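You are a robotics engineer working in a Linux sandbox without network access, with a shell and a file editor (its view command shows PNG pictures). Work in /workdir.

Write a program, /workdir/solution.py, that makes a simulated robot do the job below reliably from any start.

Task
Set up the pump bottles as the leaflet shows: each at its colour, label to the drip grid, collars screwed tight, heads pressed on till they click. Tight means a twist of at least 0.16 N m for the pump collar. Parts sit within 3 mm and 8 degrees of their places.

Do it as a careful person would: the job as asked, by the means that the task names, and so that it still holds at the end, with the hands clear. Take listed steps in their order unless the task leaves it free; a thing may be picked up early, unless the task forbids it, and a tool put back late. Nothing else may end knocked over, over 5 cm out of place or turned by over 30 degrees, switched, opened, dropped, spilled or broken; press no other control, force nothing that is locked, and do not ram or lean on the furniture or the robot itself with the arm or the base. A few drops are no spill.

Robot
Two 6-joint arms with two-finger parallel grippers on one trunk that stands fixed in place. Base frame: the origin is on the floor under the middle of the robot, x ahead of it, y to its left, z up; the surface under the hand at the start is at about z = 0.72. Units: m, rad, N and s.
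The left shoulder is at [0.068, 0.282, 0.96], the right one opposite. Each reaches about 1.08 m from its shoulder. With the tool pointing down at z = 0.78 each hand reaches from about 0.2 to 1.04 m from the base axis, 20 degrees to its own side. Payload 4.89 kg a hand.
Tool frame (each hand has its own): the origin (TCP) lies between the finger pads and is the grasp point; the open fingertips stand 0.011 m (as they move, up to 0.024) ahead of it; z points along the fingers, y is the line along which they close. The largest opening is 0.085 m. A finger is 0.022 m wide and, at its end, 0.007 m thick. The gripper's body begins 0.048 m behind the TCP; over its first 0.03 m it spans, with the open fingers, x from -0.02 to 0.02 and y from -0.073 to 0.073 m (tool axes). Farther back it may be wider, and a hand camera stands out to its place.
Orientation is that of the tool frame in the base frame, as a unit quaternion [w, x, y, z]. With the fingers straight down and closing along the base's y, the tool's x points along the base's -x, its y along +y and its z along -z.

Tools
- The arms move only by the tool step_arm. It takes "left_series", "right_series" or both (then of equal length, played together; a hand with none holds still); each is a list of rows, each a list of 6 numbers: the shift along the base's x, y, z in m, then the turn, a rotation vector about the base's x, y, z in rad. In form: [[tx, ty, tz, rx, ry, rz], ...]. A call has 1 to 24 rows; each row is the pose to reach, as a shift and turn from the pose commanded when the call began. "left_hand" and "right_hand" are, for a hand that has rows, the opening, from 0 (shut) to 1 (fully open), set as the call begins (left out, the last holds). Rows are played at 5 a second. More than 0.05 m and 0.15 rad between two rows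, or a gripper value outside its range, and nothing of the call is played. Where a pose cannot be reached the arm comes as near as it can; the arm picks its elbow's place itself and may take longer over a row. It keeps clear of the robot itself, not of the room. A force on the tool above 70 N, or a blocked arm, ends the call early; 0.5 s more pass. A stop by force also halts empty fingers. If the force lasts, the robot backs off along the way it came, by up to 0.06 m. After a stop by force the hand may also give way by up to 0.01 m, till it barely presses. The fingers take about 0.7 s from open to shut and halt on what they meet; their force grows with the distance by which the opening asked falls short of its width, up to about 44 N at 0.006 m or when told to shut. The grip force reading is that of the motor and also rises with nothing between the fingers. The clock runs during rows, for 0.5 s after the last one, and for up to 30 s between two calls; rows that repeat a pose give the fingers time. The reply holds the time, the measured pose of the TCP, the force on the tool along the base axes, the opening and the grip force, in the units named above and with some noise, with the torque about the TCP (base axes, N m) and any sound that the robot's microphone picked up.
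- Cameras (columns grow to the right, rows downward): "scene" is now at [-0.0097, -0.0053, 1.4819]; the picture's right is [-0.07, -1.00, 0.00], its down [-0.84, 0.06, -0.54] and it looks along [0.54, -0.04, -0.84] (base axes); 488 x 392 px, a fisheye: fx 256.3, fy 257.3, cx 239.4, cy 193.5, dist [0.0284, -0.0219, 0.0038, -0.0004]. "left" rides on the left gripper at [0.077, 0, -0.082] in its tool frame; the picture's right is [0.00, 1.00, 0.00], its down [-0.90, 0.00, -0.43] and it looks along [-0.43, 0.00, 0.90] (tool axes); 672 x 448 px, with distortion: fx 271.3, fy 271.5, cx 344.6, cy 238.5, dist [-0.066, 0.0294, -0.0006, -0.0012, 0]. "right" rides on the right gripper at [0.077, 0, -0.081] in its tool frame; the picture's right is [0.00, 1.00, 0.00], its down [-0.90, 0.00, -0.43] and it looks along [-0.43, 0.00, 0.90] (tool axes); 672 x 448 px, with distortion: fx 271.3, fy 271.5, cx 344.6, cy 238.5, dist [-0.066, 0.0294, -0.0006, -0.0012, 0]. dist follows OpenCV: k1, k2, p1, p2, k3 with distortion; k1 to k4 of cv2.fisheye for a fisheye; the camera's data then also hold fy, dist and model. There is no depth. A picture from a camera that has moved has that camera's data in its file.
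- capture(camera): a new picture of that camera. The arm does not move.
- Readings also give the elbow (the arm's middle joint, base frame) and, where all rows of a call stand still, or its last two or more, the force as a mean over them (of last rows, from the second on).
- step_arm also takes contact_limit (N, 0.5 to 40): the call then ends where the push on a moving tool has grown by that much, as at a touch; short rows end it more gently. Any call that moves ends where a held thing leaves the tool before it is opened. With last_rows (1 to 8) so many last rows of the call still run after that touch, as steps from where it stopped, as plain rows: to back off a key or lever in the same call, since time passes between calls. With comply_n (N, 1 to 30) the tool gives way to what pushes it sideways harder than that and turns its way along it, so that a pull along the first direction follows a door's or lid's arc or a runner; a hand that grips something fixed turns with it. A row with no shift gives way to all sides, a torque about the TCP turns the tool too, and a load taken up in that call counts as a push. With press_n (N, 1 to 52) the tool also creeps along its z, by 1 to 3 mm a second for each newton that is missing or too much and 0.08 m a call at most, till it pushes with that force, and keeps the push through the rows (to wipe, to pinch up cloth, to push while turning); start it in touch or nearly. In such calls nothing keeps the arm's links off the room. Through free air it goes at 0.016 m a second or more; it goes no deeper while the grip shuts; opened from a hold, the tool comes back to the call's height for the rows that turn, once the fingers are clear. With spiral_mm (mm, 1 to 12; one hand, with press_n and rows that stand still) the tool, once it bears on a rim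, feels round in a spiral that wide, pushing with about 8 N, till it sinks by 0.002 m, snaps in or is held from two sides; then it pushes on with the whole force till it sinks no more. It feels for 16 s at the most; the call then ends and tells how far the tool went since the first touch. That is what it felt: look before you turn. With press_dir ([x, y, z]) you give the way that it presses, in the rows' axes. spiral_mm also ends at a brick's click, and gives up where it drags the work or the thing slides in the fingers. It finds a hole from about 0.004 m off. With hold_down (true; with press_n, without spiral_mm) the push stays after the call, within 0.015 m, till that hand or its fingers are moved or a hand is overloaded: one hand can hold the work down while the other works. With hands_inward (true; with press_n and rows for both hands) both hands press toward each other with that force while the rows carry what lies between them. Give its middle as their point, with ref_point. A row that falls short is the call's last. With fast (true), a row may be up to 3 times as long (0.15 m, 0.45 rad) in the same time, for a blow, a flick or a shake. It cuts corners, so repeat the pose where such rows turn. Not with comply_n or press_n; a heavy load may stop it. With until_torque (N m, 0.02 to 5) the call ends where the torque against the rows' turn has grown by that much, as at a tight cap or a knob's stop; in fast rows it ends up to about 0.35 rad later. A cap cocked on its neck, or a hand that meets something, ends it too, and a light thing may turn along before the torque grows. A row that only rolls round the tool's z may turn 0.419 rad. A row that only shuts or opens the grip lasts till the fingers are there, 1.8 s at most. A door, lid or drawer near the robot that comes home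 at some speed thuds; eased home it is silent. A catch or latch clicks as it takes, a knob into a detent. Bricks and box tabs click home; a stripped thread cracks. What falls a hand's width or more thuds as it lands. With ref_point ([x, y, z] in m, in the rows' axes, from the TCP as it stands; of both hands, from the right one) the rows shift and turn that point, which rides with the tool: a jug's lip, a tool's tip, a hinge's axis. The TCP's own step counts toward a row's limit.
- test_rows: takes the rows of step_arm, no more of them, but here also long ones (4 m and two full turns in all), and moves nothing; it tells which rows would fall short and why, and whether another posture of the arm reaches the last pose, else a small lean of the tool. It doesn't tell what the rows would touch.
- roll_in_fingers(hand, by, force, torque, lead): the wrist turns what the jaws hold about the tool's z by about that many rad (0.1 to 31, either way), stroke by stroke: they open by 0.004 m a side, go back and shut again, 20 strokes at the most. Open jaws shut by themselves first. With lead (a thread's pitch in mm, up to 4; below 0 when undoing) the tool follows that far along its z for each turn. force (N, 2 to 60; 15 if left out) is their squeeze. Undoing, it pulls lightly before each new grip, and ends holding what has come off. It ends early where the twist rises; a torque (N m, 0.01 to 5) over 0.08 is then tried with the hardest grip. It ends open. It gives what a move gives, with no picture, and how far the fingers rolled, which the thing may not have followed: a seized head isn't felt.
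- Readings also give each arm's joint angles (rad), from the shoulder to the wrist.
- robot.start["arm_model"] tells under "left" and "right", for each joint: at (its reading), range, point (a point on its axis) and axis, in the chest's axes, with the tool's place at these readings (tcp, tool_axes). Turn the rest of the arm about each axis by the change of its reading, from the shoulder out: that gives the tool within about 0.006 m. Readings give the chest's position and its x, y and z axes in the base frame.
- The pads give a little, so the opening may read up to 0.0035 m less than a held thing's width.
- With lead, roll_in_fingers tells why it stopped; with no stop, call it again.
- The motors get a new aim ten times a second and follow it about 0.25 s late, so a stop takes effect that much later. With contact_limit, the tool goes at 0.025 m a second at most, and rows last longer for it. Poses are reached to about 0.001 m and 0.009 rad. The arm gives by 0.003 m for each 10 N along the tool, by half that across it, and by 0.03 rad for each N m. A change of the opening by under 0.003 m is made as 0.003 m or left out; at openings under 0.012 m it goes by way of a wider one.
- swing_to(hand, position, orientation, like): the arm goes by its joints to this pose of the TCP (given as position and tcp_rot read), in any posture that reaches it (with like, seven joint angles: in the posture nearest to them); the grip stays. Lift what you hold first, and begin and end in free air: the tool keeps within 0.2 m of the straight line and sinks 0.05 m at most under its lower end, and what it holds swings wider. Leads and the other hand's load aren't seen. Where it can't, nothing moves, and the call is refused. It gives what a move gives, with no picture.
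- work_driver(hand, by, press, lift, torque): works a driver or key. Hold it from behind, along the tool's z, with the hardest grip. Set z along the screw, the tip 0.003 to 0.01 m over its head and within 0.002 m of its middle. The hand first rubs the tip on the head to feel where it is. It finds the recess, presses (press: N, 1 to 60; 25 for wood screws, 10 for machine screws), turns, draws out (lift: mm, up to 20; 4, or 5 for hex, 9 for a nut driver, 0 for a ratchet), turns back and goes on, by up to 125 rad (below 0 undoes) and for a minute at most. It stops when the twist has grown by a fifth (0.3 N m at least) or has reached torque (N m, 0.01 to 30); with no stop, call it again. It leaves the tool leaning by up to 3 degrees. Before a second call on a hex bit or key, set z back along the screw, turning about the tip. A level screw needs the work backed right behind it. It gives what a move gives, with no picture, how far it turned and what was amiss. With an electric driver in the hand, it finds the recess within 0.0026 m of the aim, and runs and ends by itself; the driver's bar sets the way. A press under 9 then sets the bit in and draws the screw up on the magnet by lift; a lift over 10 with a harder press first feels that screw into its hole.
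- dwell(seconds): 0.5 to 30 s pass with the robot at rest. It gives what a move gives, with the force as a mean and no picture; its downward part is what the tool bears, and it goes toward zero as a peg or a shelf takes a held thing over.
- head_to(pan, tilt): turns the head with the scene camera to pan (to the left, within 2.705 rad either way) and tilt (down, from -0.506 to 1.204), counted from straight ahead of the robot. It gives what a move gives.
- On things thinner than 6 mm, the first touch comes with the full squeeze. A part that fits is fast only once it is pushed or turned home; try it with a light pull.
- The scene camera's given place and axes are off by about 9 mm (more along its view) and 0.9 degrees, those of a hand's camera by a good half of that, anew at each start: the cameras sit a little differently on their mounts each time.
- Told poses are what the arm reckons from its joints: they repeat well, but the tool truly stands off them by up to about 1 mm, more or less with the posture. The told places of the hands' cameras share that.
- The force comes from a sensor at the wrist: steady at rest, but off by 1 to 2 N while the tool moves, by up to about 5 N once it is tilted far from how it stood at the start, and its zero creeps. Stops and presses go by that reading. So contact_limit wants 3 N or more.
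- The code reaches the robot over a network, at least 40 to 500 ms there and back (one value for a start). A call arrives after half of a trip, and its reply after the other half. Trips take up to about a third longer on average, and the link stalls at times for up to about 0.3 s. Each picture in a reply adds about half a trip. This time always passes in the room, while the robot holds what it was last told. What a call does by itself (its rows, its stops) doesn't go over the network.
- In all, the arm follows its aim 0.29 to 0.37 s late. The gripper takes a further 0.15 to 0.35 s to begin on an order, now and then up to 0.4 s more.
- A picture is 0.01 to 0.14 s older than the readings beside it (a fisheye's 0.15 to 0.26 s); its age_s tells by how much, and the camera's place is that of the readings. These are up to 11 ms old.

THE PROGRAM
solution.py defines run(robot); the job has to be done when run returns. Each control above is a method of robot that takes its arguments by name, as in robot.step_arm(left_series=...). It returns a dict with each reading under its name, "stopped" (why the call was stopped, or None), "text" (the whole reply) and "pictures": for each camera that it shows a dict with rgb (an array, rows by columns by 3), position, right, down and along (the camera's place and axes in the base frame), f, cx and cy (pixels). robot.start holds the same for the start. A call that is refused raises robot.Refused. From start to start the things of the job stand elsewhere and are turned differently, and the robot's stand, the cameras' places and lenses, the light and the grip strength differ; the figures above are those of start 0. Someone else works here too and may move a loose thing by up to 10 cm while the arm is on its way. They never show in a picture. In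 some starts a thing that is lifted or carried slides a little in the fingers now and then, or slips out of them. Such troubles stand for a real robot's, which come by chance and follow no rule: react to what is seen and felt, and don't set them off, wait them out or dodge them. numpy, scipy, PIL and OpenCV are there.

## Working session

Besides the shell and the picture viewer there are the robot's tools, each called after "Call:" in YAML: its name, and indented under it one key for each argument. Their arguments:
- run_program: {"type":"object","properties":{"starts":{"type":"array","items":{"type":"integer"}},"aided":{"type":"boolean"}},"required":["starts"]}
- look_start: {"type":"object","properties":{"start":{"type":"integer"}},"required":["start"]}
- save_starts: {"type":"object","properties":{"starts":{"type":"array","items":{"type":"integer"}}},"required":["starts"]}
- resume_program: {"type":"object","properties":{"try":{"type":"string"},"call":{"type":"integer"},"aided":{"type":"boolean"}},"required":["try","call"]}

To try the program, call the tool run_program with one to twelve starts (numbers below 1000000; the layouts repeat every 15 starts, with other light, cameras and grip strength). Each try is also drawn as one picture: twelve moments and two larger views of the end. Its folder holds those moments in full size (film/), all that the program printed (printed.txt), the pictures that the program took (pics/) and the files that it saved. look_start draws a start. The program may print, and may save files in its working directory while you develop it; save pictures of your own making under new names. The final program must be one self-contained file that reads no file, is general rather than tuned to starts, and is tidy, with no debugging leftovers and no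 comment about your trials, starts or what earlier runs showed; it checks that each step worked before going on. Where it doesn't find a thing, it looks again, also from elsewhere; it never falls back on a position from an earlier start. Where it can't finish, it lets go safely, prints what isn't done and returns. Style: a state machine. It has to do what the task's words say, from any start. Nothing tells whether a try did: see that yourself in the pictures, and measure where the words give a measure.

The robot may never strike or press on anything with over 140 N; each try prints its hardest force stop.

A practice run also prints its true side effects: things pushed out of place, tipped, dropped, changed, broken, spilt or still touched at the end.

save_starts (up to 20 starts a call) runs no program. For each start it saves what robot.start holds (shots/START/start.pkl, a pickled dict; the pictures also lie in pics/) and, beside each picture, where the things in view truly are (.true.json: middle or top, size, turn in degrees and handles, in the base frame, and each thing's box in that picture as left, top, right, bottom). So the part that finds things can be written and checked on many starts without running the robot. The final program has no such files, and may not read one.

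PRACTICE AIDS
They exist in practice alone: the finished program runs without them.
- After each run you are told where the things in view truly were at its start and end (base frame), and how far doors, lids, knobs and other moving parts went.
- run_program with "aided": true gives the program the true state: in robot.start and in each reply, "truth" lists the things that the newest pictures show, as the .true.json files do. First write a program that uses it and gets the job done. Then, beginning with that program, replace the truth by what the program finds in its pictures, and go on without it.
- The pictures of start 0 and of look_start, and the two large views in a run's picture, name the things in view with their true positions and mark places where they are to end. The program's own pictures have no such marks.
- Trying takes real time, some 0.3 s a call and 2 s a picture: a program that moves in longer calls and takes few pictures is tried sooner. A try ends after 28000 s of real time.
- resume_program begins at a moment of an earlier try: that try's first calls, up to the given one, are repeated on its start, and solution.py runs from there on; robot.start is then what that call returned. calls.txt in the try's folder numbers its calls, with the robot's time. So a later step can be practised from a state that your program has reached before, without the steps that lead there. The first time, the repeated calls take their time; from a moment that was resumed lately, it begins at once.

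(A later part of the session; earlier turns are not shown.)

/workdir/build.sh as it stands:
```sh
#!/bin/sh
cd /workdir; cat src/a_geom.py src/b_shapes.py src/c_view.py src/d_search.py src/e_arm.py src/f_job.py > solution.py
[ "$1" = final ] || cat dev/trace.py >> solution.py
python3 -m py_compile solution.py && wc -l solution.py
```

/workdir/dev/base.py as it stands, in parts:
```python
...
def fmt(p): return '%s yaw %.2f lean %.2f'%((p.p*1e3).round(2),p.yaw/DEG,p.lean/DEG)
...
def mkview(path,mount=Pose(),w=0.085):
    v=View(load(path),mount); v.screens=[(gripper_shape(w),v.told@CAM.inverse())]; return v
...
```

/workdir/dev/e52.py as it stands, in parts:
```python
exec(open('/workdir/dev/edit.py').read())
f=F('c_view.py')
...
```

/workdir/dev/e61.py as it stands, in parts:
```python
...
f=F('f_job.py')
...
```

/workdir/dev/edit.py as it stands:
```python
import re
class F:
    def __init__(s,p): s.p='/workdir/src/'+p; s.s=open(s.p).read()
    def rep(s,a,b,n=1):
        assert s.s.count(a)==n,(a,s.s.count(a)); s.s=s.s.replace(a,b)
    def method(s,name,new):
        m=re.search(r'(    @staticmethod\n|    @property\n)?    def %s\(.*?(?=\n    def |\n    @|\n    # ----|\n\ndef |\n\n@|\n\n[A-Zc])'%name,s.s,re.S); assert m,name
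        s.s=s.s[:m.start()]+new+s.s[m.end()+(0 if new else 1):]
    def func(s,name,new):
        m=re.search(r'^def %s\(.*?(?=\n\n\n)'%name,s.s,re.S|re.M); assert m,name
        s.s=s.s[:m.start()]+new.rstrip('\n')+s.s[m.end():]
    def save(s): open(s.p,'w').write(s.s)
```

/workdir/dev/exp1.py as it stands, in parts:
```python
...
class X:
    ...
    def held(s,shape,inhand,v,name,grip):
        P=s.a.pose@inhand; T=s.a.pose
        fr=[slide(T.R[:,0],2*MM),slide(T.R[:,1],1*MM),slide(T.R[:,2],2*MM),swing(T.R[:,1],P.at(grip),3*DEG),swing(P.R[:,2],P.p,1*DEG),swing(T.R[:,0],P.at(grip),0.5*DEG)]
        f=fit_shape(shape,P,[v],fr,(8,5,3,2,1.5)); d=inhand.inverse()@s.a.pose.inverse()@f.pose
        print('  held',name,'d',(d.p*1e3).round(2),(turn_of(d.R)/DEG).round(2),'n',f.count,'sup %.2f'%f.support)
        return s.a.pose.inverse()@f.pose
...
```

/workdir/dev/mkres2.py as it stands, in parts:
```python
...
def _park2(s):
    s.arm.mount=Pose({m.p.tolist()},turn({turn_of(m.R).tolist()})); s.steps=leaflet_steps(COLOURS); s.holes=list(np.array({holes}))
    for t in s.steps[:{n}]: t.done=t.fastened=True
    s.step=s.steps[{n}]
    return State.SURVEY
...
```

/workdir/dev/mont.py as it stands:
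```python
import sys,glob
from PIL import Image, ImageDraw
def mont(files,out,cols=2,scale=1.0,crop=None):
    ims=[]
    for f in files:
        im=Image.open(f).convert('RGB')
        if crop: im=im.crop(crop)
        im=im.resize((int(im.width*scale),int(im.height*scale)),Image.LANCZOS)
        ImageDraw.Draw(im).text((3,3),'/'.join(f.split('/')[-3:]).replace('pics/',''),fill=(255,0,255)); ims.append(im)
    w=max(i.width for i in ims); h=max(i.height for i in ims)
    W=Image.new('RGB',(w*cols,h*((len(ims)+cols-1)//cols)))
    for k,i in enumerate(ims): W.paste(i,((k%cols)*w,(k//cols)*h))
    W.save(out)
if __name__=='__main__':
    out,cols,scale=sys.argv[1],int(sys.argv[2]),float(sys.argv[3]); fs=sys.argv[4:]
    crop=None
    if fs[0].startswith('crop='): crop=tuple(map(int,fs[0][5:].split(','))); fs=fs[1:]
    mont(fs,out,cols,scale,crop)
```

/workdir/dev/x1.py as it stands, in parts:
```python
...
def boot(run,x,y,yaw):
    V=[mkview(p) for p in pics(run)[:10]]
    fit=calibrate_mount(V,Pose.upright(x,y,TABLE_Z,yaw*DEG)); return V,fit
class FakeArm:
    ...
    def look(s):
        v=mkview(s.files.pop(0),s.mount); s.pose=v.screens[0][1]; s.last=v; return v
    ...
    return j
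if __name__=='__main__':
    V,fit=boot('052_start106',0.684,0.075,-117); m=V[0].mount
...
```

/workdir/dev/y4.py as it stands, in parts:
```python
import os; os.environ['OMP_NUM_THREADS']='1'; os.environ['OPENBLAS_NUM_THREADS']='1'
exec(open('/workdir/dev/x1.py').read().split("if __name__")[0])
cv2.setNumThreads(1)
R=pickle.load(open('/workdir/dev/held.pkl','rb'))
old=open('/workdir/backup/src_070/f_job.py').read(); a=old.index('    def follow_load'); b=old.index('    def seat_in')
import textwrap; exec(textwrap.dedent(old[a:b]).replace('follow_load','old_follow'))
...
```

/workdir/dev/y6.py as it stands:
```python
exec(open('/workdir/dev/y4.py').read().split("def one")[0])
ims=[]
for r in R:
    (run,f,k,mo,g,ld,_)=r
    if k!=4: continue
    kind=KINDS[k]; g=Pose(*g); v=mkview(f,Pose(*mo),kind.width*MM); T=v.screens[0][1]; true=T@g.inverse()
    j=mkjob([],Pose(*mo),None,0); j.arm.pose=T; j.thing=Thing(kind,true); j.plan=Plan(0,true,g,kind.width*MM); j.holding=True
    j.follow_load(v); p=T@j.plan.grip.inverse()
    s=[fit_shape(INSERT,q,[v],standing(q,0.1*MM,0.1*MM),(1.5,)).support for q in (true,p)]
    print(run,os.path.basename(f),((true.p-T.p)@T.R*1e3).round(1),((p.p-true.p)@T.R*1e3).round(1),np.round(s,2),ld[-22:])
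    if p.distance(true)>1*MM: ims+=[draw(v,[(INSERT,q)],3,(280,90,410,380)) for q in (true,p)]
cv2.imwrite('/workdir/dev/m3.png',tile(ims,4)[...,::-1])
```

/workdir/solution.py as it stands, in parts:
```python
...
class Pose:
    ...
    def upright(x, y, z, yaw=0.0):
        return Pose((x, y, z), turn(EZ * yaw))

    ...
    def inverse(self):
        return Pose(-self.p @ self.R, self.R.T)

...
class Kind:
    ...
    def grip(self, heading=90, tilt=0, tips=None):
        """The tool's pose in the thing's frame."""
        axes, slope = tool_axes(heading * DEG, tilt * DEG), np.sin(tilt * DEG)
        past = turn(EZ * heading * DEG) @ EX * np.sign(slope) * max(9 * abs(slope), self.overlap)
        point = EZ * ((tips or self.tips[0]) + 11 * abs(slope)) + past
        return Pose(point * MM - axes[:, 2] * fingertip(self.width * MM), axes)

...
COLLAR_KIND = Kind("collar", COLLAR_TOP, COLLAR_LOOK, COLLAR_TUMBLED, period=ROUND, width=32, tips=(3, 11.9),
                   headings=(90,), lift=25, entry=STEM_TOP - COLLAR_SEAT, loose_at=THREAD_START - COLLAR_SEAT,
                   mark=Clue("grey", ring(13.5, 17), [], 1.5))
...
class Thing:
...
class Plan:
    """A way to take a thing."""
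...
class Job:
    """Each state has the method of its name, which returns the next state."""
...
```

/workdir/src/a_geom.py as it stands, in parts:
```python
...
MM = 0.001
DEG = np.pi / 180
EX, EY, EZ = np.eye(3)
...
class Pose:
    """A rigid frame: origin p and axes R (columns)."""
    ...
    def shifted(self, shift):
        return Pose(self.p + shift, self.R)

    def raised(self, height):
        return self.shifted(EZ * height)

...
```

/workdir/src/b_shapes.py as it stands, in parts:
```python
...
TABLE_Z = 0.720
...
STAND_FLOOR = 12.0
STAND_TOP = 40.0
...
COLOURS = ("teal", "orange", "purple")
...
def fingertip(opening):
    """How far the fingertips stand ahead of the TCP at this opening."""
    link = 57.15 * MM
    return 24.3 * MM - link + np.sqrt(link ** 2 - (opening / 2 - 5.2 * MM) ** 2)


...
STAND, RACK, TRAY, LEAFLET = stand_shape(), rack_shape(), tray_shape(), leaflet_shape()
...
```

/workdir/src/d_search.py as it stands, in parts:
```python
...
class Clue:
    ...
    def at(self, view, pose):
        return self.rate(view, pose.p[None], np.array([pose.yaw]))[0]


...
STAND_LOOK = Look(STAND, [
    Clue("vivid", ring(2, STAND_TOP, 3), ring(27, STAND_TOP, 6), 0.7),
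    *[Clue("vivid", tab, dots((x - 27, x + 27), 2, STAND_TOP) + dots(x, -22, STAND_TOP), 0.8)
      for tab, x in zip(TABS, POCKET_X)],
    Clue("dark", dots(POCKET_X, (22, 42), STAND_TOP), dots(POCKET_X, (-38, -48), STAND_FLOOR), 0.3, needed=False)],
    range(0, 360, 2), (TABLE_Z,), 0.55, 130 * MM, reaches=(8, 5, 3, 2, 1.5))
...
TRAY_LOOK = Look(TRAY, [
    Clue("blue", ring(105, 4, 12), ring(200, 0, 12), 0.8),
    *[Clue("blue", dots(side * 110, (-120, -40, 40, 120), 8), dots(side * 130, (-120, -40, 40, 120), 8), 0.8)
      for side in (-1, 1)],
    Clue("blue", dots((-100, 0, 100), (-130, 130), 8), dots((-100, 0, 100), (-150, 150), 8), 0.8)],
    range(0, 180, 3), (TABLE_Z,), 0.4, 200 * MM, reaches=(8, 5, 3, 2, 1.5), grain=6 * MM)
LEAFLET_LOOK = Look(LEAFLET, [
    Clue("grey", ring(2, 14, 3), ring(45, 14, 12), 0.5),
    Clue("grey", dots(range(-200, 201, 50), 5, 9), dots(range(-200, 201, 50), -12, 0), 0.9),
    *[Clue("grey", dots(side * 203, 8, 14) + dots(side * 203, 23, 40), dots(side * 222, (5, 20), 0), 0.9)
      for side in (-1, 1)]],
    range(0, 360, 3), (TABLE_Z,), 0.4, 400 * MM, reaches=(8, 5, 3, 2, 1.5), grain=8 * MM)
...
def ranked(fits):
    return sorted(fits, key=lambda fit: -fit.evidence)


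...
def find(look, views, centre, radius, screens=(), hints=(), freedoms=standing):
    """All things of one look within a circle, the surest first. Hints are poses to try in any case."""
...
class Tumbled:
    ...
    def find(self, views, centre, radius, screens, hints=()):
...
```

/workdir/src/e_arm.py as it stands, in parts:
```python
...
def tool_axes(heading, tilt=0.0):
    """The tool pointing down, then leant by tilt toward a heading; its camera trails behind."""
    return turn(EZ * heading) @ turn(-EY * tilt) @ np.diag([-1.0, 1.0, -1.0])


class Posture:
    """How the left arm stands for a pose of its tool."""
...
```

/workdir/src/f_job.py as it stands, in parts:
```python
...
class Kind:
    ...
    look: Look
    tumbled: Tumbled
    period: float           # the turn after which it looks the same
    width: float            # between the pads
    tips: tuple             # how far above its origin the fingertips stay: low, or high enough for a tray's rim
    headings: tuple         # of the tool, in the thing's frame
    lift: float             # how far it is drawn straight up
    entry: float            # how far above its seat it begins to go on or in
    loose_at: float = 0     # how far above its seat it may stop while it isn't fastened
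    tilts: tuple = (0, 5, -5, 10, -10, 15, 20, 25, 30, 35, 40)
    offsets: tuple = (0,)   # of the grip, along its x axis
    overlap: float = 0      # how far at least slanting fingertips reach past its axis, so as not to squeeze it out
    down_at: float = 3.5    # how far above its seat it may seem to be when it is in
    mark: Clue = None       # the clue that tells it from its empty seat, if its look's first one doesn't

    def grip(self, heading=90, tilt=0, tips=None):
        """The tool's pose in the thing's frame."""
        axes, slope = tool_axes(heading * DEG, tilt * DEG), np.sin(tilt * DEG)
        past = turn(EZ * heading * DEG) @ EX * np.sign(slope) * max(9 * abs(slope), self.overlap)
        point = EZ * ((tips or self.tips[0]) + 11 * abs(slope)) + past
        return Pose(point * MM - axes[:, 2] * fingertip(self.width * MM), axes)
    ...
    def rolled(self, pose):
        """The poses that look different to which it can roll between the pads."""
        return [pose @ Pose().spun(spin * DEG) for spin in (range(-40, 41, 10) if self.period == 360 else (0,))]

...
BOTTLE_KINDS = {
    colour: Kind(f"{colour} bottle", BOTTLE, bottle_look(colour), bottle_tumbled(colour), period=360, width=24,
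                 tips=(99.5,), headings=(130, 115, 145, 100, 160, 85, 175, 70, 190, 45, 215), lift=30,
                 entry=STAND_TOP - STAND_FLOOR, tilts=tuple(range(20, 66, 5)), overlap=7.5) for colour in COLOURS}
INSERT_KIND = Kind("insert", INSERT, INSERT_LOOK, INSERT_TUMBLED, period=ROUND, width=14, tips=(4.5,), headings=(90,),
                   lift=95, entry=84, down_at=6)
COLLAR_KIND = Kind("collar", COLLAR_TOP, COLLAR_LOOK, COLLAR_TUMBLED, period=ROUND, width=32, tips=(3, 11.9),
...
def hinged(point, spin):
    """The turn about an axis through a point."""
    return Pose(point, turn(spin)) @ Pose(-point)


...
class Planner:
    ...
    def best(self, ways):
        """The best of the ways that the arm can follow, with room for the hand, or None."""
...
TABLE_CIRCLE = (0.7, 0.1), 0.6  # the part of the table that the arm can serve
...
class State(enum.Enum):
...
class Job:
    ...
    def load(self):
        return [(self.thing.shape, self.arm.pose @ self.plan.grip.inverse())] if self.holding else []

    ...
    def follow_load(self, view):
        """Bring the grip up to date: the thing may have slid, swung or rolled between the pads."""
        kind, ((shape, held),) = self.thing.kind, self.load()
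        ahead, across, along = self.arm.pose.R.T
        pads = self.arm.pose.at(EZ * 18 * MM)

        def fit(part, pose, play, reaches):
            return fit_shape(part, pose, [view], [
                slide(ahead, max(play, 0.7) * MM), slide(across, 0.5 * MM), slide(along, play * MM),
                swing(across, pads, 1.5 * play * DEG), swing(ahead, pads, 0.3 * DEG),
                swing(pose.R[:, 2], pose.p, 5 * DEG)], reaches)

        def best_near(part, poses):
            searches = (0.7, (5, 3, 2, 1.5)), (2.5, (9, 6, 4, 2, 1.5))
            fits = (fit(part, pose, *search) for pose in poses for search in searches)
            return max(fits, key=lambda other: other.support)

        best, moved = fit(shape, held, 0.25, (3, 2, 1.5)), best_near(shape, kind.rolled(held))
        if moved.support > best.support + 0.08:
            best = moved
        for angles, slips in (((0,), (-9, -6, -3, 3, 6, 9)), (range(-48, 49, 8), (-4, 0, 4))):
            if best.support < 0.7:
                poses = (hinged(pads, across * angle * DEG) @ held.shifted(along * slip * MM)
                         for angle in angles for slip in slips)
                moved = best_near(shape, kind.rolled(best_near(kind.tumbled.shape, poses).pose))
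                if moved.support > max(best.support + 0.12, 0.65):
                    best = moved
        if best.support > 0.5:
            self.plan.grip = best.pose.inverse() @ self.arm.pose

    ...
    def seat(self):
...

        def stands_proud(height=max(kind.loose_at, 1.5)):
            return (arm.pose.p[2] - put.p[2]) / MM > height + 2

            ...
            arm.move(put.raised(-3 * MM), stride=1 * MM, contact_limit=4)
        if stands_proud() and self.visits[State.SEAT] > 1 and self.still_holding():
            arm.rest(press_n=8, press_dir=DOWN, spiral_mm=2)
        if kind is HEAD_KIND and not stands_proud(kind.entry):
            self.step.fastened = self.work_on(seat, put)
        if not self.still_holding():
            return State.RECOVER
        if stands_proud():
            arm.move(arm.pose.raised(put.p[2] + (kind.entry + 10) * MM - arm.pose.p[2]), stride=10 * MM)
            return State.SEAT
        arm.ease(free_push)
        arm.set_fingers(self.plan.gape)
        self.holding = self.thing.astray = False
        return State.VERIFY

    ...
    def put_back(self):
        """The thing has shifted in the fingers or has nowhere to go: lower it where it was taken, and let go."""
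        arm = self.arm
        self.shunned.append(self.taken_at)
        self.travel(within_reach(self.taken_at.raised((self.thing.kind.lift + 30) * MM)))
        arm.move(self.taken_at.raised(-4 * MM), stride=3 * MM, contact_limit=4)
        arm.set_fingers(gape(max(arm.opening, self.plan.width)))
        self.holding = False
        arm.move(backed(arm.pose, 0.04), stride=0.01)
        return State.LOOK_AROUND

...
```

```bash
cd /workdir; python3 - <<'E'
exec(open('dev/edit.py').read()); f=F('f_job.py')
f.rep("max(best.support + 0.12, 0.65)","max(best.support + 0.2, 0.65)")
f.rep('''    loose_at: float = 0     # how far above its seat it may stop while it isn't fastened
''','''    loose_at: float = 0     # how far above its seat it may stop while it isn't fastened
    drops_at: float = 1.5   # from how far above its seat it slides home by itself
''')
f.rep("entry=STAND_TOP - STAND_FLOOR, tilts=tuple(range(20, 66, 5)), overlap=7.5) for colour in COLOURS}",
      "entry=STAND_TOP - STAND_FLOOR, drops_at=8, tilts=tuple(range(20, 66, 5)), overlap=7.5)\n    for colour in COLOURS}")
f.rep("lift=95, entry=84, down_at=6)","lift=95, entry=84, drops_at=10, down_at=6)")
f.rep("def stands_proud(height=max(kind.loose_at, 1.5)):","def stands_proud(height=max(kind.loose_at, kind.drops_at)):")
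f.rep('''stride=10 * MM)
            return State.SEAT
''','''stride=10 * MM)
            return State.SEAT if self.visits[State.SEAT] % 4 else State.PUT_BACK
''')
f.rep('''"""The thing has shifted in the fingers or has nowhere to go: lower it where it was taken, and let go."""''',
      '''"""The thing sits badly in the fingers or has nowhere to go: lower it where it was taken, and let go."""''')
f.save()
E
ls runs/070_start152/pics | grep png | tr '\n' ' '; tail -5 runs/070_start152/calls.txt; grep -n "" runs/070_start152/calls.txt | sed -n 60,110p | tr '\n' ';'
```

```text
000_left.png 000_right.png 000_scene.png 004_left.png 006_left.png 009_left.png 011_left.png 014_left.png 016_left.png 019_left.png 021_left.png 024_left.png 026_left.png 029_left.png 032_left.png 039_left.png 042_left.png 050_left.png 052_left.png 055_left.png 061_left.png 064_left.png 072_left.png 075_left.png 077_left.png 083_left.png 086_left.png 094_left.png 097_left.png 099_left.png 107_left.png 110_left.png 112_left.png 116_left.png 118_left.png 120_left.png 124_left.png 126_left.png 128_left.png 130_left.png 133_left.png 135_left.png 138_left.png 140_left.png 142_left.png 145_left.png 147_left.png 149_left.png 151_left.png 153_left.png 155_left.png 158_left.png 160_left.png 162_left.png 165_left.png 167_left.png 169_left.png 171_left.png 173_left.png 175_left.png 178_left.png 180_left.png 182_left.png 186_left.png 188_left.png 190_left.png 192_left.png 194_left.png 196_left.png 199_left.png 201_left.png 203_left.png 205_left.png 207_left.png 210_left.png 212_left.png 214_left.png 216_left.png 219_left.png 221_left.png 223_left.png 185 715.0 s step_arm
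186 715.3 s capture
187 720.3 s step_arm
188 720.6 s capture
189 734.3 s step_arm
60:60 172.3 s capture;61:61 175.6 s step_arm;62:62 177.4 s step_arm;63:63 178.8 s step_arm;64:64 182.4 s step_arm;65:65 182.7 s capture;66:66 189.1 s step_arm;67:67 189.4 s capture;68:68 192.8 s step_arm;69:69 195.2 s step_arm;70:70 198.0 s step_arm;71:71 199.6 s step_arm;72:72 201.3 s step_arm;73:73 205.5 s step_arm;74:74 205.8 s capture;75:75 212.1 s step_arm;76:76 212.5 s capture;77:77 215.4 s step_arm;78:78 215.7 s capture;79:79 219.0 s step_arm;80:80 220.8 s step_arm;81:81 222.3 s step_arm;82:82 223.9 s step_arm;83:83 225.9 s step_arm;84:84 231.8 s step_arm;85:85 232.1 s capture;86:86 237.1 s step_arm;87:87 237.4 s capture;88:88 242.4 s step_arm;89:89 242.7 s capture;90:90 269.7 s step_arm;91:91 271.7 s step_arm;92:92 272.0 s capture;93:93 277.0 s step_arm;94:94 277.3 s capture;95:95 282.3 s step_arm;96:96 282.6 s capture;97:97 302.4 s step_arm;98:98 304.0 s step_arm;99:99 304.3 s capture;100:100 307.9 s step_arm;101:101 308.2 s capture;102:102 311.8 s step_arm;103:103 312.2 s capture;104:104 315.1 s step_arm;105:105 315.4 s capture;106:106 319.6 s step_arm;107:107 320.0 s capture;108:108 324.2 s step_arm;109:109 324.5 s capture;110:110 360.4 s step_arm;
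```

View /workdir/runs/070_start152/film.png

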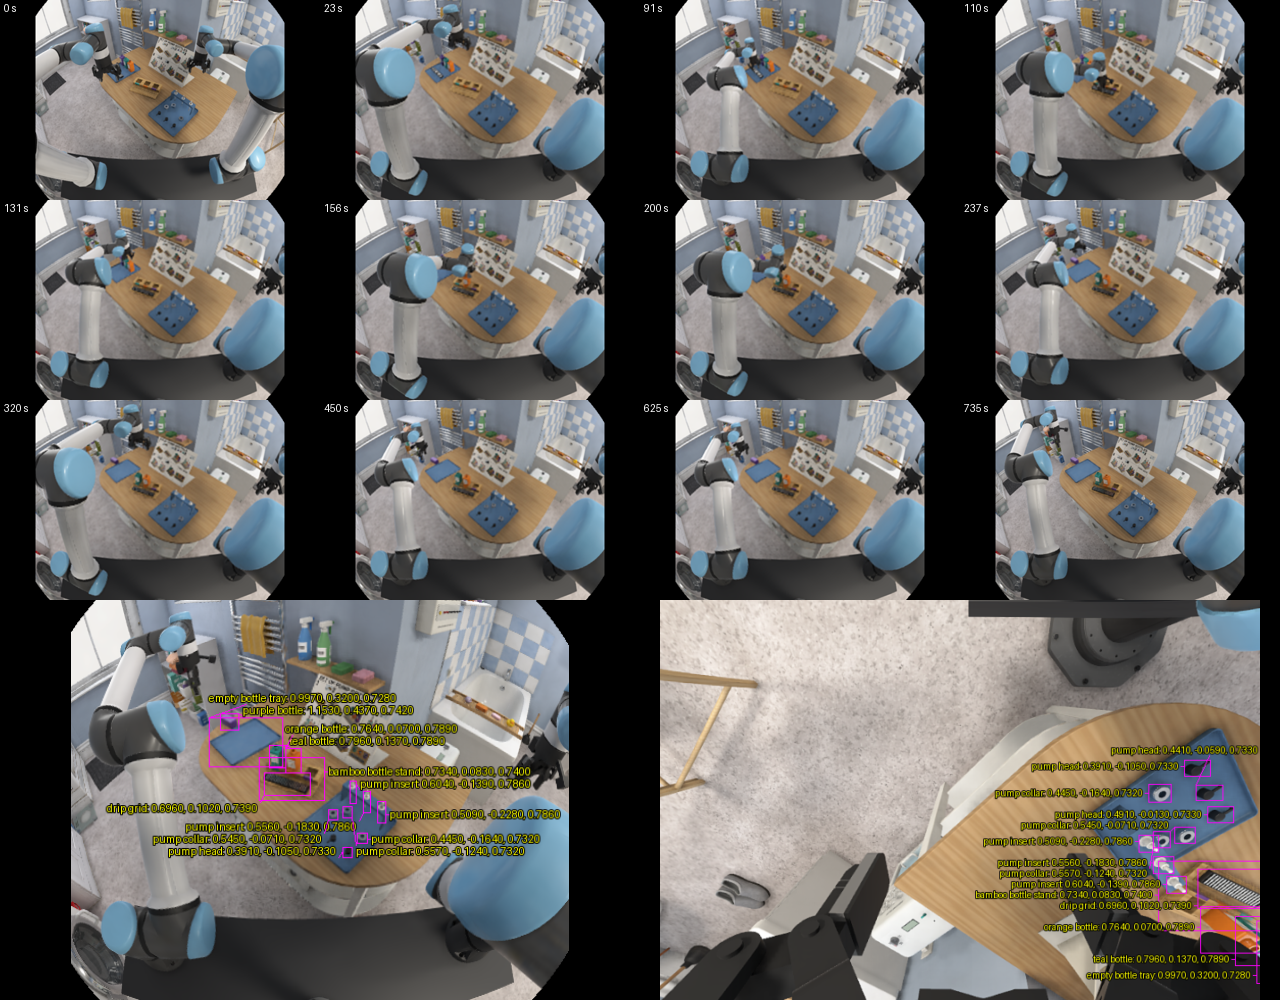

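```bash
cd /workdir; P=runs/070_start152/pics; python3 dev/mont.py dev/m3.png 3 0.9 $P/097_left.png $P/099_left.png $P/107_left.png $P/110_left.png $P/112_left.png $P/118_left.png
```

```text
(no output)
```

View /workdir/dev/m3.png

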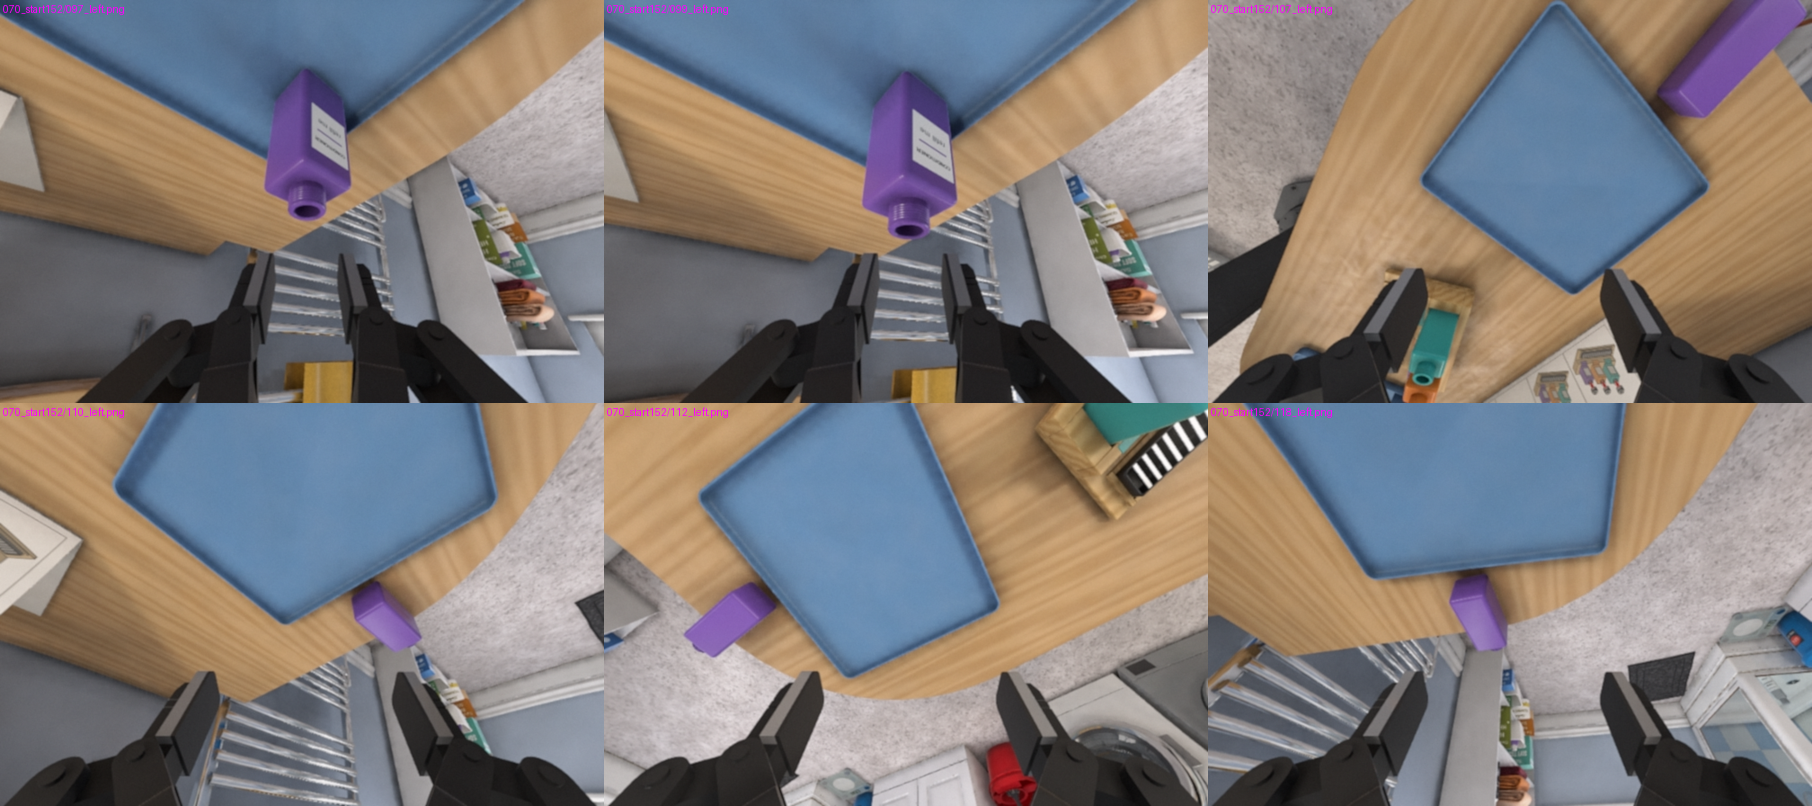

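```bash
cd /workdir; cat > dev/y7.py <<'E'
exec(open('/workdir/dev/x1.py').read().split("if __name__")[0])
V,fit=boot('070_start152',0.734,0.083,-118); m=V[0].mount
print(fmt(fit.pose),fit.support)
if fit.support<0.7:
    fs=[f for v in V[:6] for f in find(STAND_LOOK,[v],*TABLE_CIRCLE,freedoms=adrift)]
    p=ranked(fs)[0].pose; V,fit=boot('070_start152',*p.p[:2],p.yaw/DEG); m=V[0].mount; print(fmt(fit.pose),fit.support)
pickle.dump((m.p,m.R),open('/tmp/mount_070_start152.pkl','wb'))
P='/workdir/runs/070_start152/pics/%03d_left.png'
vs=[mkview(P%n,m) for n in (107,110,112)]
furn=[(look.shape,f.pose) for look,n in ((TRAY_LOOK,2),(LEAFLET_LOOK,1)) for f in find(look,V[:6],*TABLE_CIRCLE)[:n]]
kind=BOTTLE_KINDS['purple']
fs=kind.tumbled.find(vs,np.array([1.1,0.4,0.75]),0.24,furn,[])
for f in fs: print(fmt(f.pose),f.support,f.pose.R.round(2))
pose=fs[0].pose
pickle.dump(((pose.p,pose.R),[(s is TRAY,p.p,p.R) for s,p in furn],(fit.pose.p,fit.pose.R)),open('/workdir/dev/s152.pkl','wb'))
ax=pose.R[:,2]; hd=np.arctan2(ax[1],ax[0]); print('heading',hd/DEG)
for into in (10,15,20,30):
  for tilt in (30,45,52,60,70):
    A=tool_axes(hd,tilt*DEG); tip=pose.at(EZ*into*MM); tip[2]=TABLE_Z+0.025
    T=Pose(tip-A[:,2]*fingertip(0.044),A); print(into,tilt,round(Posture(T).stretch,4),round(Posture(T.raised(0.03)).stretch,4),end=' | ')
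  print()
E
python3 dev/y7.py; grep -h "fell short" runs/*/printed.txt | sort | uniq -c; python3 - <<'E'
import pickle,glob
s=pickle.load(open(sorted(glob.glob('/workdir/shots/*/start.pkl'))[0],'rb'))
for j in s['arm_model']['left']['joints'] if 'joints' in s['arm_model']['left'] else [s['arm_model']['left']]: print(j)
E
```

```text
[733.72  83.53 719.14] yaw -115.41 lean 0.00 0.8721804511278195
[1114.93  395.43  740.31] yaw -132.20 lean 89.59 0.7877551020408163 [[ 0.    0.73  0.68]
 [-0.01 -0.68  0.73]
 [ 1.   -0.01  0.01]]
heading 47.189893873009574
10 30 0.877 0.8767 | 10 45 0.8588 0.8564 | 10 52 0.8575 0.8539 | 10 60 0.8627 0.8577 | 10 70 0.8807 0.874 | 
15 30 0.8801 0.8798 | 15 45 0.8617 0.8593 | 15 52 0.8603 0.8568 | 15 60 0.8655 0.8606 | 15 70 0.8834 0.8767 | 
20 30 0.8831 0.8828 | 20 45 0.8647 0.8623 | 20 52 0.8632 0.8597 | 20 60 0.8683 0.8634 | 20 70 0.8861 0.8794 | 
30 30 0.8893 0.889 | 30 45 0.8706 0.8682 | 30 52 0.869 0.8655 | 30 60 0.874 0.8691 | 30 70 0.8916 0.885 | 
      1 Interrupted in CARRY: the arm fell short
      3 Interrupted in SET_DOWN: the arm fell short
{'at': [-0.05655, 0.19094, 0.00017, 1.78896, 1.98008, 1.57045, -0.05637], 'range': [[-2.96706, 2.96706], [-1.65806, 1.95477], [0.0, 0.0], [0.03491, 2.86234], [-1.15192, 4.76475], [-2.96706, 2.96706], [-3.05433, 3.05433]], 'point': [[0.06, 0.42, 0.0], [0.0678, 0.2822, 0.0], [0.0678, 0.2822, 0.0], [0.1409, 0.4176, 0.4173], [0.5, 0.4379, 0.2613], [0.5072, 0.3111, 0.2613], [0.607, 0.3168, 0.1613]], 'axis': [[0.0, 0.0, -1.0], [-0.0566, 0.9984, 0.0], [0.0, 0.0, 0.0], [-0.0566, 0.9984, 0.0], [0.0566, -0.9984, 0.0], [0.9984, 0.0566, 0.0001], [-0.0001, 0.0003, 1.0]], 'slides': [False, False, False, False, False, False, False], 'tcp': [0.607, 0.3167, 0.0193], 'tool_axes': [[-1.0, -0.0002, -0.0001], [-0.0002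, 1.0, -0.0003], [0.0001, -0.0003, -1.0]]}
```

```bash
cd /workdir; cat dev/mkres2.py; ./build.sh; time python3 dev/y4.py "(4,5)" "[(0,0),(-5,0),(-7,0),(0,14)]" 2
```

```text
# mkres2.py RUN x y yaw NDONE LAST [holes]: resume build for an untraced run
import sys
args=sys.argv[1:]
src=open('/workdir/dev/x1.py').read().split("if __name__")[0]; exec(src)
run=args[0]; x,y,yaw=map(float,args[1:4]); n,last=int(args[4]),int(args[5]); holes=eval(args[6]) if len(args)>6 else []
V,fit=boot(run,x,y,yaw); m=V[0].mount; print(fmt(fit.pose),fit.support,m.p*1e3,turn_of(m.R)/DEG)
os.system('/workdir/build.sh')
open('/workdir/solution.py','a').write(f'''

_park,_ch=Job.park,Job.choose
def _park2(s):
    s.arm.mount=Pose({m.p.tolist()},turn({turn_of(m.R).tolist()})); s.steps=leaflet_steps(COLOURS); s.holes=list(np.array({holes}))
    for t in s.steps[:{n}]: t.done=t.fastened=True
    s.step=s.steps[{n}]
    return State.SURVEY
Job.park=_park2
Job.choose=lambda s: State.DONE if all(t.done for t in s.steps[:{last}]) else _ch(s)
''')
2205 solution.py
collar 0 0  | bad 0/12 level med 0.04 max 0.1 z max 0.0 ang max 0.1 t 0.0 | bad 0/12 level med 0.04 max 0.1 z max 0.0 ang max 0.1 t 0.0
collar -5 0  | bad 5/12 level med 0.53 max 1.7 z max 5.0 ang max 12.2 t 0.8 | bad 1/12 level med 0.47 max 1.5 z max 1.4 ang max 1.2 t 0.3
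collar -7 0  | bad 12/12 level med 0.00 max 4.3 z max 9.4 ang max 13.9 t 0.8 | bad 0/12 level med 0.34 max 0.8 z max 0.8 ang max 1.1 t 0.3
collar 0 14  | bad 9/12 level med 1.83 max 2.2 z max 1.6 ang max 3.4 t 0.8 | bad 9/12 level med 1.83 max 2.2 z max 1.6 ang max 3.4 t 0.3
insert 0 0  | bad 0/24 level med 0.05 max 0.2 z max 0.0 ang max 0.2 t 0.1 | bad 0/24 level med 0.05 max 0.2 z max 0.0 ang max 0.2 t 0.1
insert -5 0  | bad 2/24 level med 1.05 max 1.5 z max 3.9 ang max 2.6 t 1.7 | bad 2/24 level med 1.05 max 2.1 z max 3.2 ang max 1.1 t 0.5
insert -7 0  | bad 17/24 level med 1.63 max 2.1 z max 7.0 ang max 0.9 t 1.7 | bad 16/24 level med 1.63 max 2.1 z max 3.1 ang max 0.9 t 0.5
insert 0 14  | bad 0/24 level med 0.69 max 1.1 z max 1.7 ang max 1.0 t 1.8 | bad 6/24 level med 0.70 max 2.6 z max 7.5 ang max 9.1 t 3.0
real	1m14.096s
user	2m25.748s
sys	0m0.208s
```

```bash
cd /workdir; python3 - <<'E'
exec(open('dev/edit.py').read()); f=F('f_job.py')
f.rep('''        for angles, slips in (((0,), (-9, -6, -3, 3, 6, 9)), (range(-48, 49, 8), (-4, 0, 4))):
            if best.support < 0.7:
                poses = (hinged(pads, across * angle * DEG) @ held.shifted(along * slip * MM)
                         for angle in angles for slip in slips)
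                moved = best_near(shape, kind.rolled(best_near(kind.tumbled.shape, poses).pose))
                if moved.support > max(best.support + 0.2, 0.65):
                    best = moved
''','''        if best.support < 0.7:
            poses = (hinged(pads, across * angle * DEG) @ held.shifted(along * slip * MM)
                     for angle in range(-48, 49, 8) for slip in range(-8, 9, 4))
            moved = best_near(shape, kind.rolled(best_near(kind.tumbled.shape, poses).pose))
            if moved.support > max(best.support + 0.18, 0.65):
                best = moved
''')
f.save()
E
time python3 dev/y4.py "(0,1,2,3,4,5,6)" "[(0,0),(-5,0),(7,0),(0,14)]" 3; python3 dev/mkres2.py 070_start157 0.769 0.066 -127 7 10 "[(0.64,-0.168,0.813),(0.598,-0.217,0.813),(0.555,-0.266,0.813)]"
```

```text
collar 0 0  | bad 0/12 level med 0.03 max 0.1 z max 0.1 ang max 0.1 t 0.0 | bad 0/12 level med 0.03 max 0.1 z max 0.1 ang max 0.1 t 0.0
collar -5 0  | bad 4/12 level med 0.64 max 1.9 z max 5.0 ang max 12.2 t 0.9 | bad 0/12 level med 0.47 max 1.0 z max 1.1 ang max 0.9 t 2.7
collar 7 0  | bad 0/12 level med 0.34 max 1.3 z max 1.4 ang max 1.5 t 0.9 | bad 0/12 level med 0.37 max 0.7 z max 0.9 ang max 0.9 t 2.8
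collar 0 14  | bad 9/12 level med 1.70 max 2.5 z max 1.9 ang max 3.6 t 0.8 | bad 9/12 level med 1.70 max 2.5 z max 1.9 ang max 3.6 t 2.7
drip grid 0 0  | bad 0/4 level med 0.08 max 0.3 z max 0.1 ang max 0.2 t 0.1 | bad 0/4 level med 0.08 max 0.3 z max 0.1 ang max 0.2 t 0.1
drip grid -5 0  | bad 4/4 level med 1.01 max 1.5 z max 5.2 ang max 3.4 t 1.9 | bad 0/4 level med 0.17 max 0.3 z max 0.4 ang max 0.2 t 4.5
drip grid 7 0  | bad 4/4 level med 2.14 max 4.0 z max 9.7 ang max 48.9 t 1.8 | bad 0/4 level med 0.17 max 0.3 z max 0.4 ang max 0.2 t 4.3
drip grid 0 14  | bad 0/4 level med 0.17 max 0.3 z max 0.4 ang max 0.2 t 1.7 | bad 0/4 level med 0.17 max 0.3 z max 0.4 ang max 0.2 t 4.2
head 0 0  | bad 0/12 level med 0.05 max 0.1 z max 0.0 ang max 0.2 t 0.3 | bad 0/12 level med 0.05 max 0.1 z max 0.0 ang max 0.2 t 0.4
head -5 0  | bad 0/12 level med 0.54 max 1.1 z max 1.2 ang max 1.2 t 0.3 | bad 0/12 level med 0.54 max 1.1 z max 1.2 ang max 1.2 t 0.4
head 7 0  | bad 7/12 level med 0.60 max 2.9 z max 5.2 ang max 10.6 t 1.6 | bad 6/12 level med 0.42 max 2.9 z max 5.2 ang max 8.3 t 2.9
head 0 14  | bad 11/12 level med 1.01 max 1.7 z max 1.7 ang max 14.0 t 1.6 | bad 8/12 level med 0.61 max 1.7 z max 1.2 ang max 14.0 t 3.0
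insert 0 0  | bad 0/12 level med 0.07 max 0.2 z max 0.0 ang max 0.2 t 1.8 | bad 1/12 level med 0.07 max 2.6 z max 7.0 ang max 1.7 t 4.3
insert -5 0  | bad 2/12 level med 1.02 max 1.5 z max 2.2 ang max 0.6 t 1.8 | bad 2/12 level med 1.02 max 1.5 z max 2.2 ang max 0.6 t 4.3
insert 7 0  | bad 12/12 level med 1.98 max 2.3 z max 7.2 ang max 1.8 t 0.1 | bad 12/12 level med 1.98 max 2.3 z max 7.2 ang max 1.8 t 0.1
insert 0 14  | bad 1/12 level med 0.60 max 1.1 z max 1.7 ang max 12.4 t 1.9 | bad 2/12 level med 0.67 max 3.1 z max 7.9 ang max 0.7 t 4.3
orange bottle 0 0  | bad 0/4 level med 0.10 max 0.2 z max 0.0 ang max 0.1 t 0.5 | bad 0/4 level med 0.10 max 0.2 z max 0.0 ang max 0.1 t 0.5
orange bottle -5 0  | bad 1/4 level med 0.17 max 1.6 z max 4.3 ang max 0.7 t 2.4 | bad 0/4 level med 0.14 max 0.2 z max 1.0 ang max 0.5 t 4.5
orange bottle 7 0  | bad 2/4 level med 0.65 max 1.2 z max 3.0 ang max 0.9 t 2.6 | bad 0/4 level med 0.16 max 0.2 z max 0.9 ang max 0.5 t 4.9
orange bottle 0 14  | bad 0/4 level med 0.14 max 0.2 z max 0.9 ang max 0.5 t 2.5 | bad 0/4 level med 0.14 max 0.2 z max 0.9 ang max 0.5 t 4.8
purple bottle 0 0  | bad 0/4 level med 0.11 max 0.2 z max 0.1 ang max 0.2 t 0.5 | bad 0/4 level med 0.11 max 0.2 z max 0.1 ang max 0.2 t 0.5
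purple bottle -5 0  | bad 2/4 level med 0.15 max 2.9 z max 5.1 ang max 2.2 t 2.5 | bad 0/4 level med 0.15 max 0.2 z max 0.7 ang max 0.5 t 4.8
purple bottle 7 0  | bad 1/4 level med 0.13 max 0.2 z max 7.1 ang max 0.4 t 2.6 | bad 0/4 level med 0.16 max 0.2 z max 0.5 ang max 0.4 t 5.2
purple bottle 0 14  | bad 0/4 level med 0.17 max 0.2 z max 0.5 ang max 0.4 t 2.4 | bad 0/4 level med 0.17 max 0.2 z max 0.5 ang max 0.4 t 4.6
teal bottle 0 0  | bad 0/4 level med 0.08 max 0.3 z max 0.1 ang max 0.2 t 0.5 | bad 0/4 level med 0.08 max 0.3 z max 0.1 ang max 0.2 t 0.5
teal bottle -5 0  | bad 2/4 level med 1.04 max 2.0 z max 4.7 ang max 1.5 t 2.4 | bad 0/4 level med 0.15 max 0.3 z max 0.8 ang max 0.5 t 4.6
teal bottle 7 0  | bad 0/4 level med 0.10 max 0.4 z max 0.3 ang max 0.4 t 2.7 | bad 0/4 level med 0.10 max 0.4 z max 0.3 ang max 0.5 t 5.1
teal bottle 0 14  | bad 0/4 level med 0.12 max 0.4 z max 0.5 ang max 0.5 t 2.7 | bad 0/4 level med 0.12 max 0.4 z max 0.5 ang max 0.5 t 4.7
2204 solution.py
[769.01  66.3  719.67] yaw -127.04 lean 0.00 0.8934656431379892 [ 4.00561335 -2.3141308   2.40742057] [ 1.02930448 -0.38568221  0.30346217]
real	4m38.568s
user	9m3.921s
sys	0m0.342s
```

```bash
cd /workdir; python3 - <<'E'
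exec(open('dev/edit.py').read()); f=F('f_job.py')
f.rep("for slip in range(-8, 9, 4))","for slip in kind.slips)")
f.rep('''    down_at: float = 3.5 ''','''    slips: tuple = (-8, -4, 0, 4, 8)    # along the fingers, as far as the hand's camera can tell them apart
    down_at: float = 3.5 ''')
f.rep("drops_at=10, down_at=6)","drops_at=10, slips=(0, 4), down_at=6)")
f.save()
E
python3 dev/y6.py | awk '{print $1,$2,$6,$7,$8,$9,$10}' | grep 140; python3 dev/mkres2.py 070_start157 0.769 0.066 -127 7 10 "[(0.64,-0.168,0.813),(0.598,-0.217,0.813),(0.555,-0.266,0.813)]"; sed -n 125,150p runs/070_start157/calls.txt | tr '\n' ';'
```

```text
069_start140 129_left.png [-0.1 0. -0. ] [0.78
069_start140 149_left.png 28.2] [ 0.1 -0. 0.
069_start140 171_left.png 26.4] [-0. 0. -0.] [0.77
2205 solution.py
[769.01  66.3  719.67] yaw -127.04 lean 0.00 0.8934656431379892 [ 4.00561335 -2.3141308   2.40742057] [ 1.02930448 -0.38568221  0.30346217]
125 280.0 s step_arm;126 281.2 s step_arm;127 282.9 s step_arm;128 283.0 s capture;129 288.8 s step_arm;130 288.9 s capture;131 292.3 s step_arm;132 292.4 s capture;133 295.1 s step_arm;134 296.6 s step_arm;135 298.7 s step_arm;136 301.9 s step_arm;137 302.0 s capture;138 305.3 s step_arm;139 305.4 s capture;140 308.4 s step_arm;141 313.3 s step_arm;142 316.2 s step_arm;143 317.5 s step_arm;144 318.8 s step_arm;145 320.5 s step_arm;146 320.6 s capture;147 325.8 s step_arm;148 325.9 s capture;149 332.9 s step_arm;150 332.9 s capture;Traceback (most recent call last):
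  File "/workdir/dev/y6.py", line 12, in <module>
    cv2.imwrite('/workdir/dev/m3.png',tile(ims,4)[...,::-1])
                                      ~~~~^^^^^^^
  File "<string>", line 10, in tile
ValueError: max() iterable argument is empty
```

```bash
cd /workdir; cat >> solution.py <<'E'
def _park3(s):
    _park2(s)
    s.stand=Pose.upright(0.76901,0.0663,TABLE_Z,-127.04*DEG)
    g=COLLAR_KIND.grip(); held=s.arm.pose@g.inverse()
    s.thing=Thing(COLLAR_KIND,held); s.loose=[s.thing]; s.plan=Plan(0,held,g,32*MM); s.holding=True
    s.taken_at=Pose((0.574,-0.1062,0.750),tool_axes(40.7*DEG))
    return State.CARRY
Job.park=_park3
E
python3 -c "import ast;ast.parse(open('/workdir/solution.py').read())"
```

```text
(no output)
```

Call:
resume_program:
  try: "070_start157"
  call: 155

```text
start 157: the program ran to its end; ended at 741 s after 185 calls; force stops 0; side effects: none; picture: runs/071_start157/film.png
truly, at the start (base frame, m): bamboo bottle stand middle [0.769, 0.066, 0.74], turned -127.0 degrees; teal bottle middle [1.027, 0.215, 0.781], turned -136.0 degrees; pump insert middle [0.64, -0.168, 0.786], turned -131.0 degrees; orange bottle middle [0.974, 0.164, 0.781], turned -136.0 degrees; pump insert middle [0.598, -0.217, 0.786], turned -131.0 degrees; purple bottle middle [1.079, 0.265, 0.781], turned -136.0 degrees; pump insert middle [0.555, -0.266, 0.786], turned -131.0 degrees; drip grid middle [0.943, 0.301, 0.731], turned -136.0 degrees; pump collar middle [0.575, -0.106, 0.732], turned -131.0 degrees; pump head middle [0.515, -0.054, 0.733], turned -131.0 degrees; pump collar middle [0.53, -0.157, 0.732], turned -131.0 degrees; pump head middle [0.47, -0.105, 0.733], turned -131.0 degrees; pump collar middle [0.485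, -0.209, 0.732], turned -131.0 degrees; pump head middle [0.425, -0.156, 0.733], turned -131.0 degrees; pump parts tray middle [0.534, -0.161, 0.766], turned -131.0 degrees
truly, at the end (base frame, m): bamboo bottle stand middle [0.769, 0.066, 0.74], turned -127.0 degrees; teal bottle middle [0.84, 0.107, 0.789], turned -129.0 degrees; pump insert middle [0.84, 0.107, 0.819], turned -144.0 degrees; orange bottle middle [0.795, 0.047, 0.789], turned -128.0 degrees; pump insert middle [0.795, 0.047, 0.819], turned -124.0 degrees; purple bottle middle [0.75, -0.013, 0.789], turned -128.0 degrees; pump insert middle [0.75, -0.013, 0.819], turned -125.0 degrees; drip grid middle [0.735, 0.093, 0.739], turned -127.0 degrees; pump collar middle [0.84, 0.107, 0.842], turned -151.0 degrees; pump head middle [0.515, -0.054, 0.733], turned -131.0 degrees; pump collar middle [0.795, 0.047, 0.842], turned -131.0 degrees; pump head middle [0.47, -0.105, 0.733], turned -131.0 degrees; pump collar middle [0.75, -0.013, 0.842], turned -132.0 degrees; pump head middle [0.425, -0.156, 0.733], turned -131.0 degrees; pump bottle leaflet middle [0.986, -0.138, 0.853], turned -130.0 degrees; pump parts tray middle [0.534, -0.161, 0.766], turned -131.0 degrees
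Not done: head clicked onto the teal bottle; head clicked onto the orange bottle; head clicked onto the purple bottle
```

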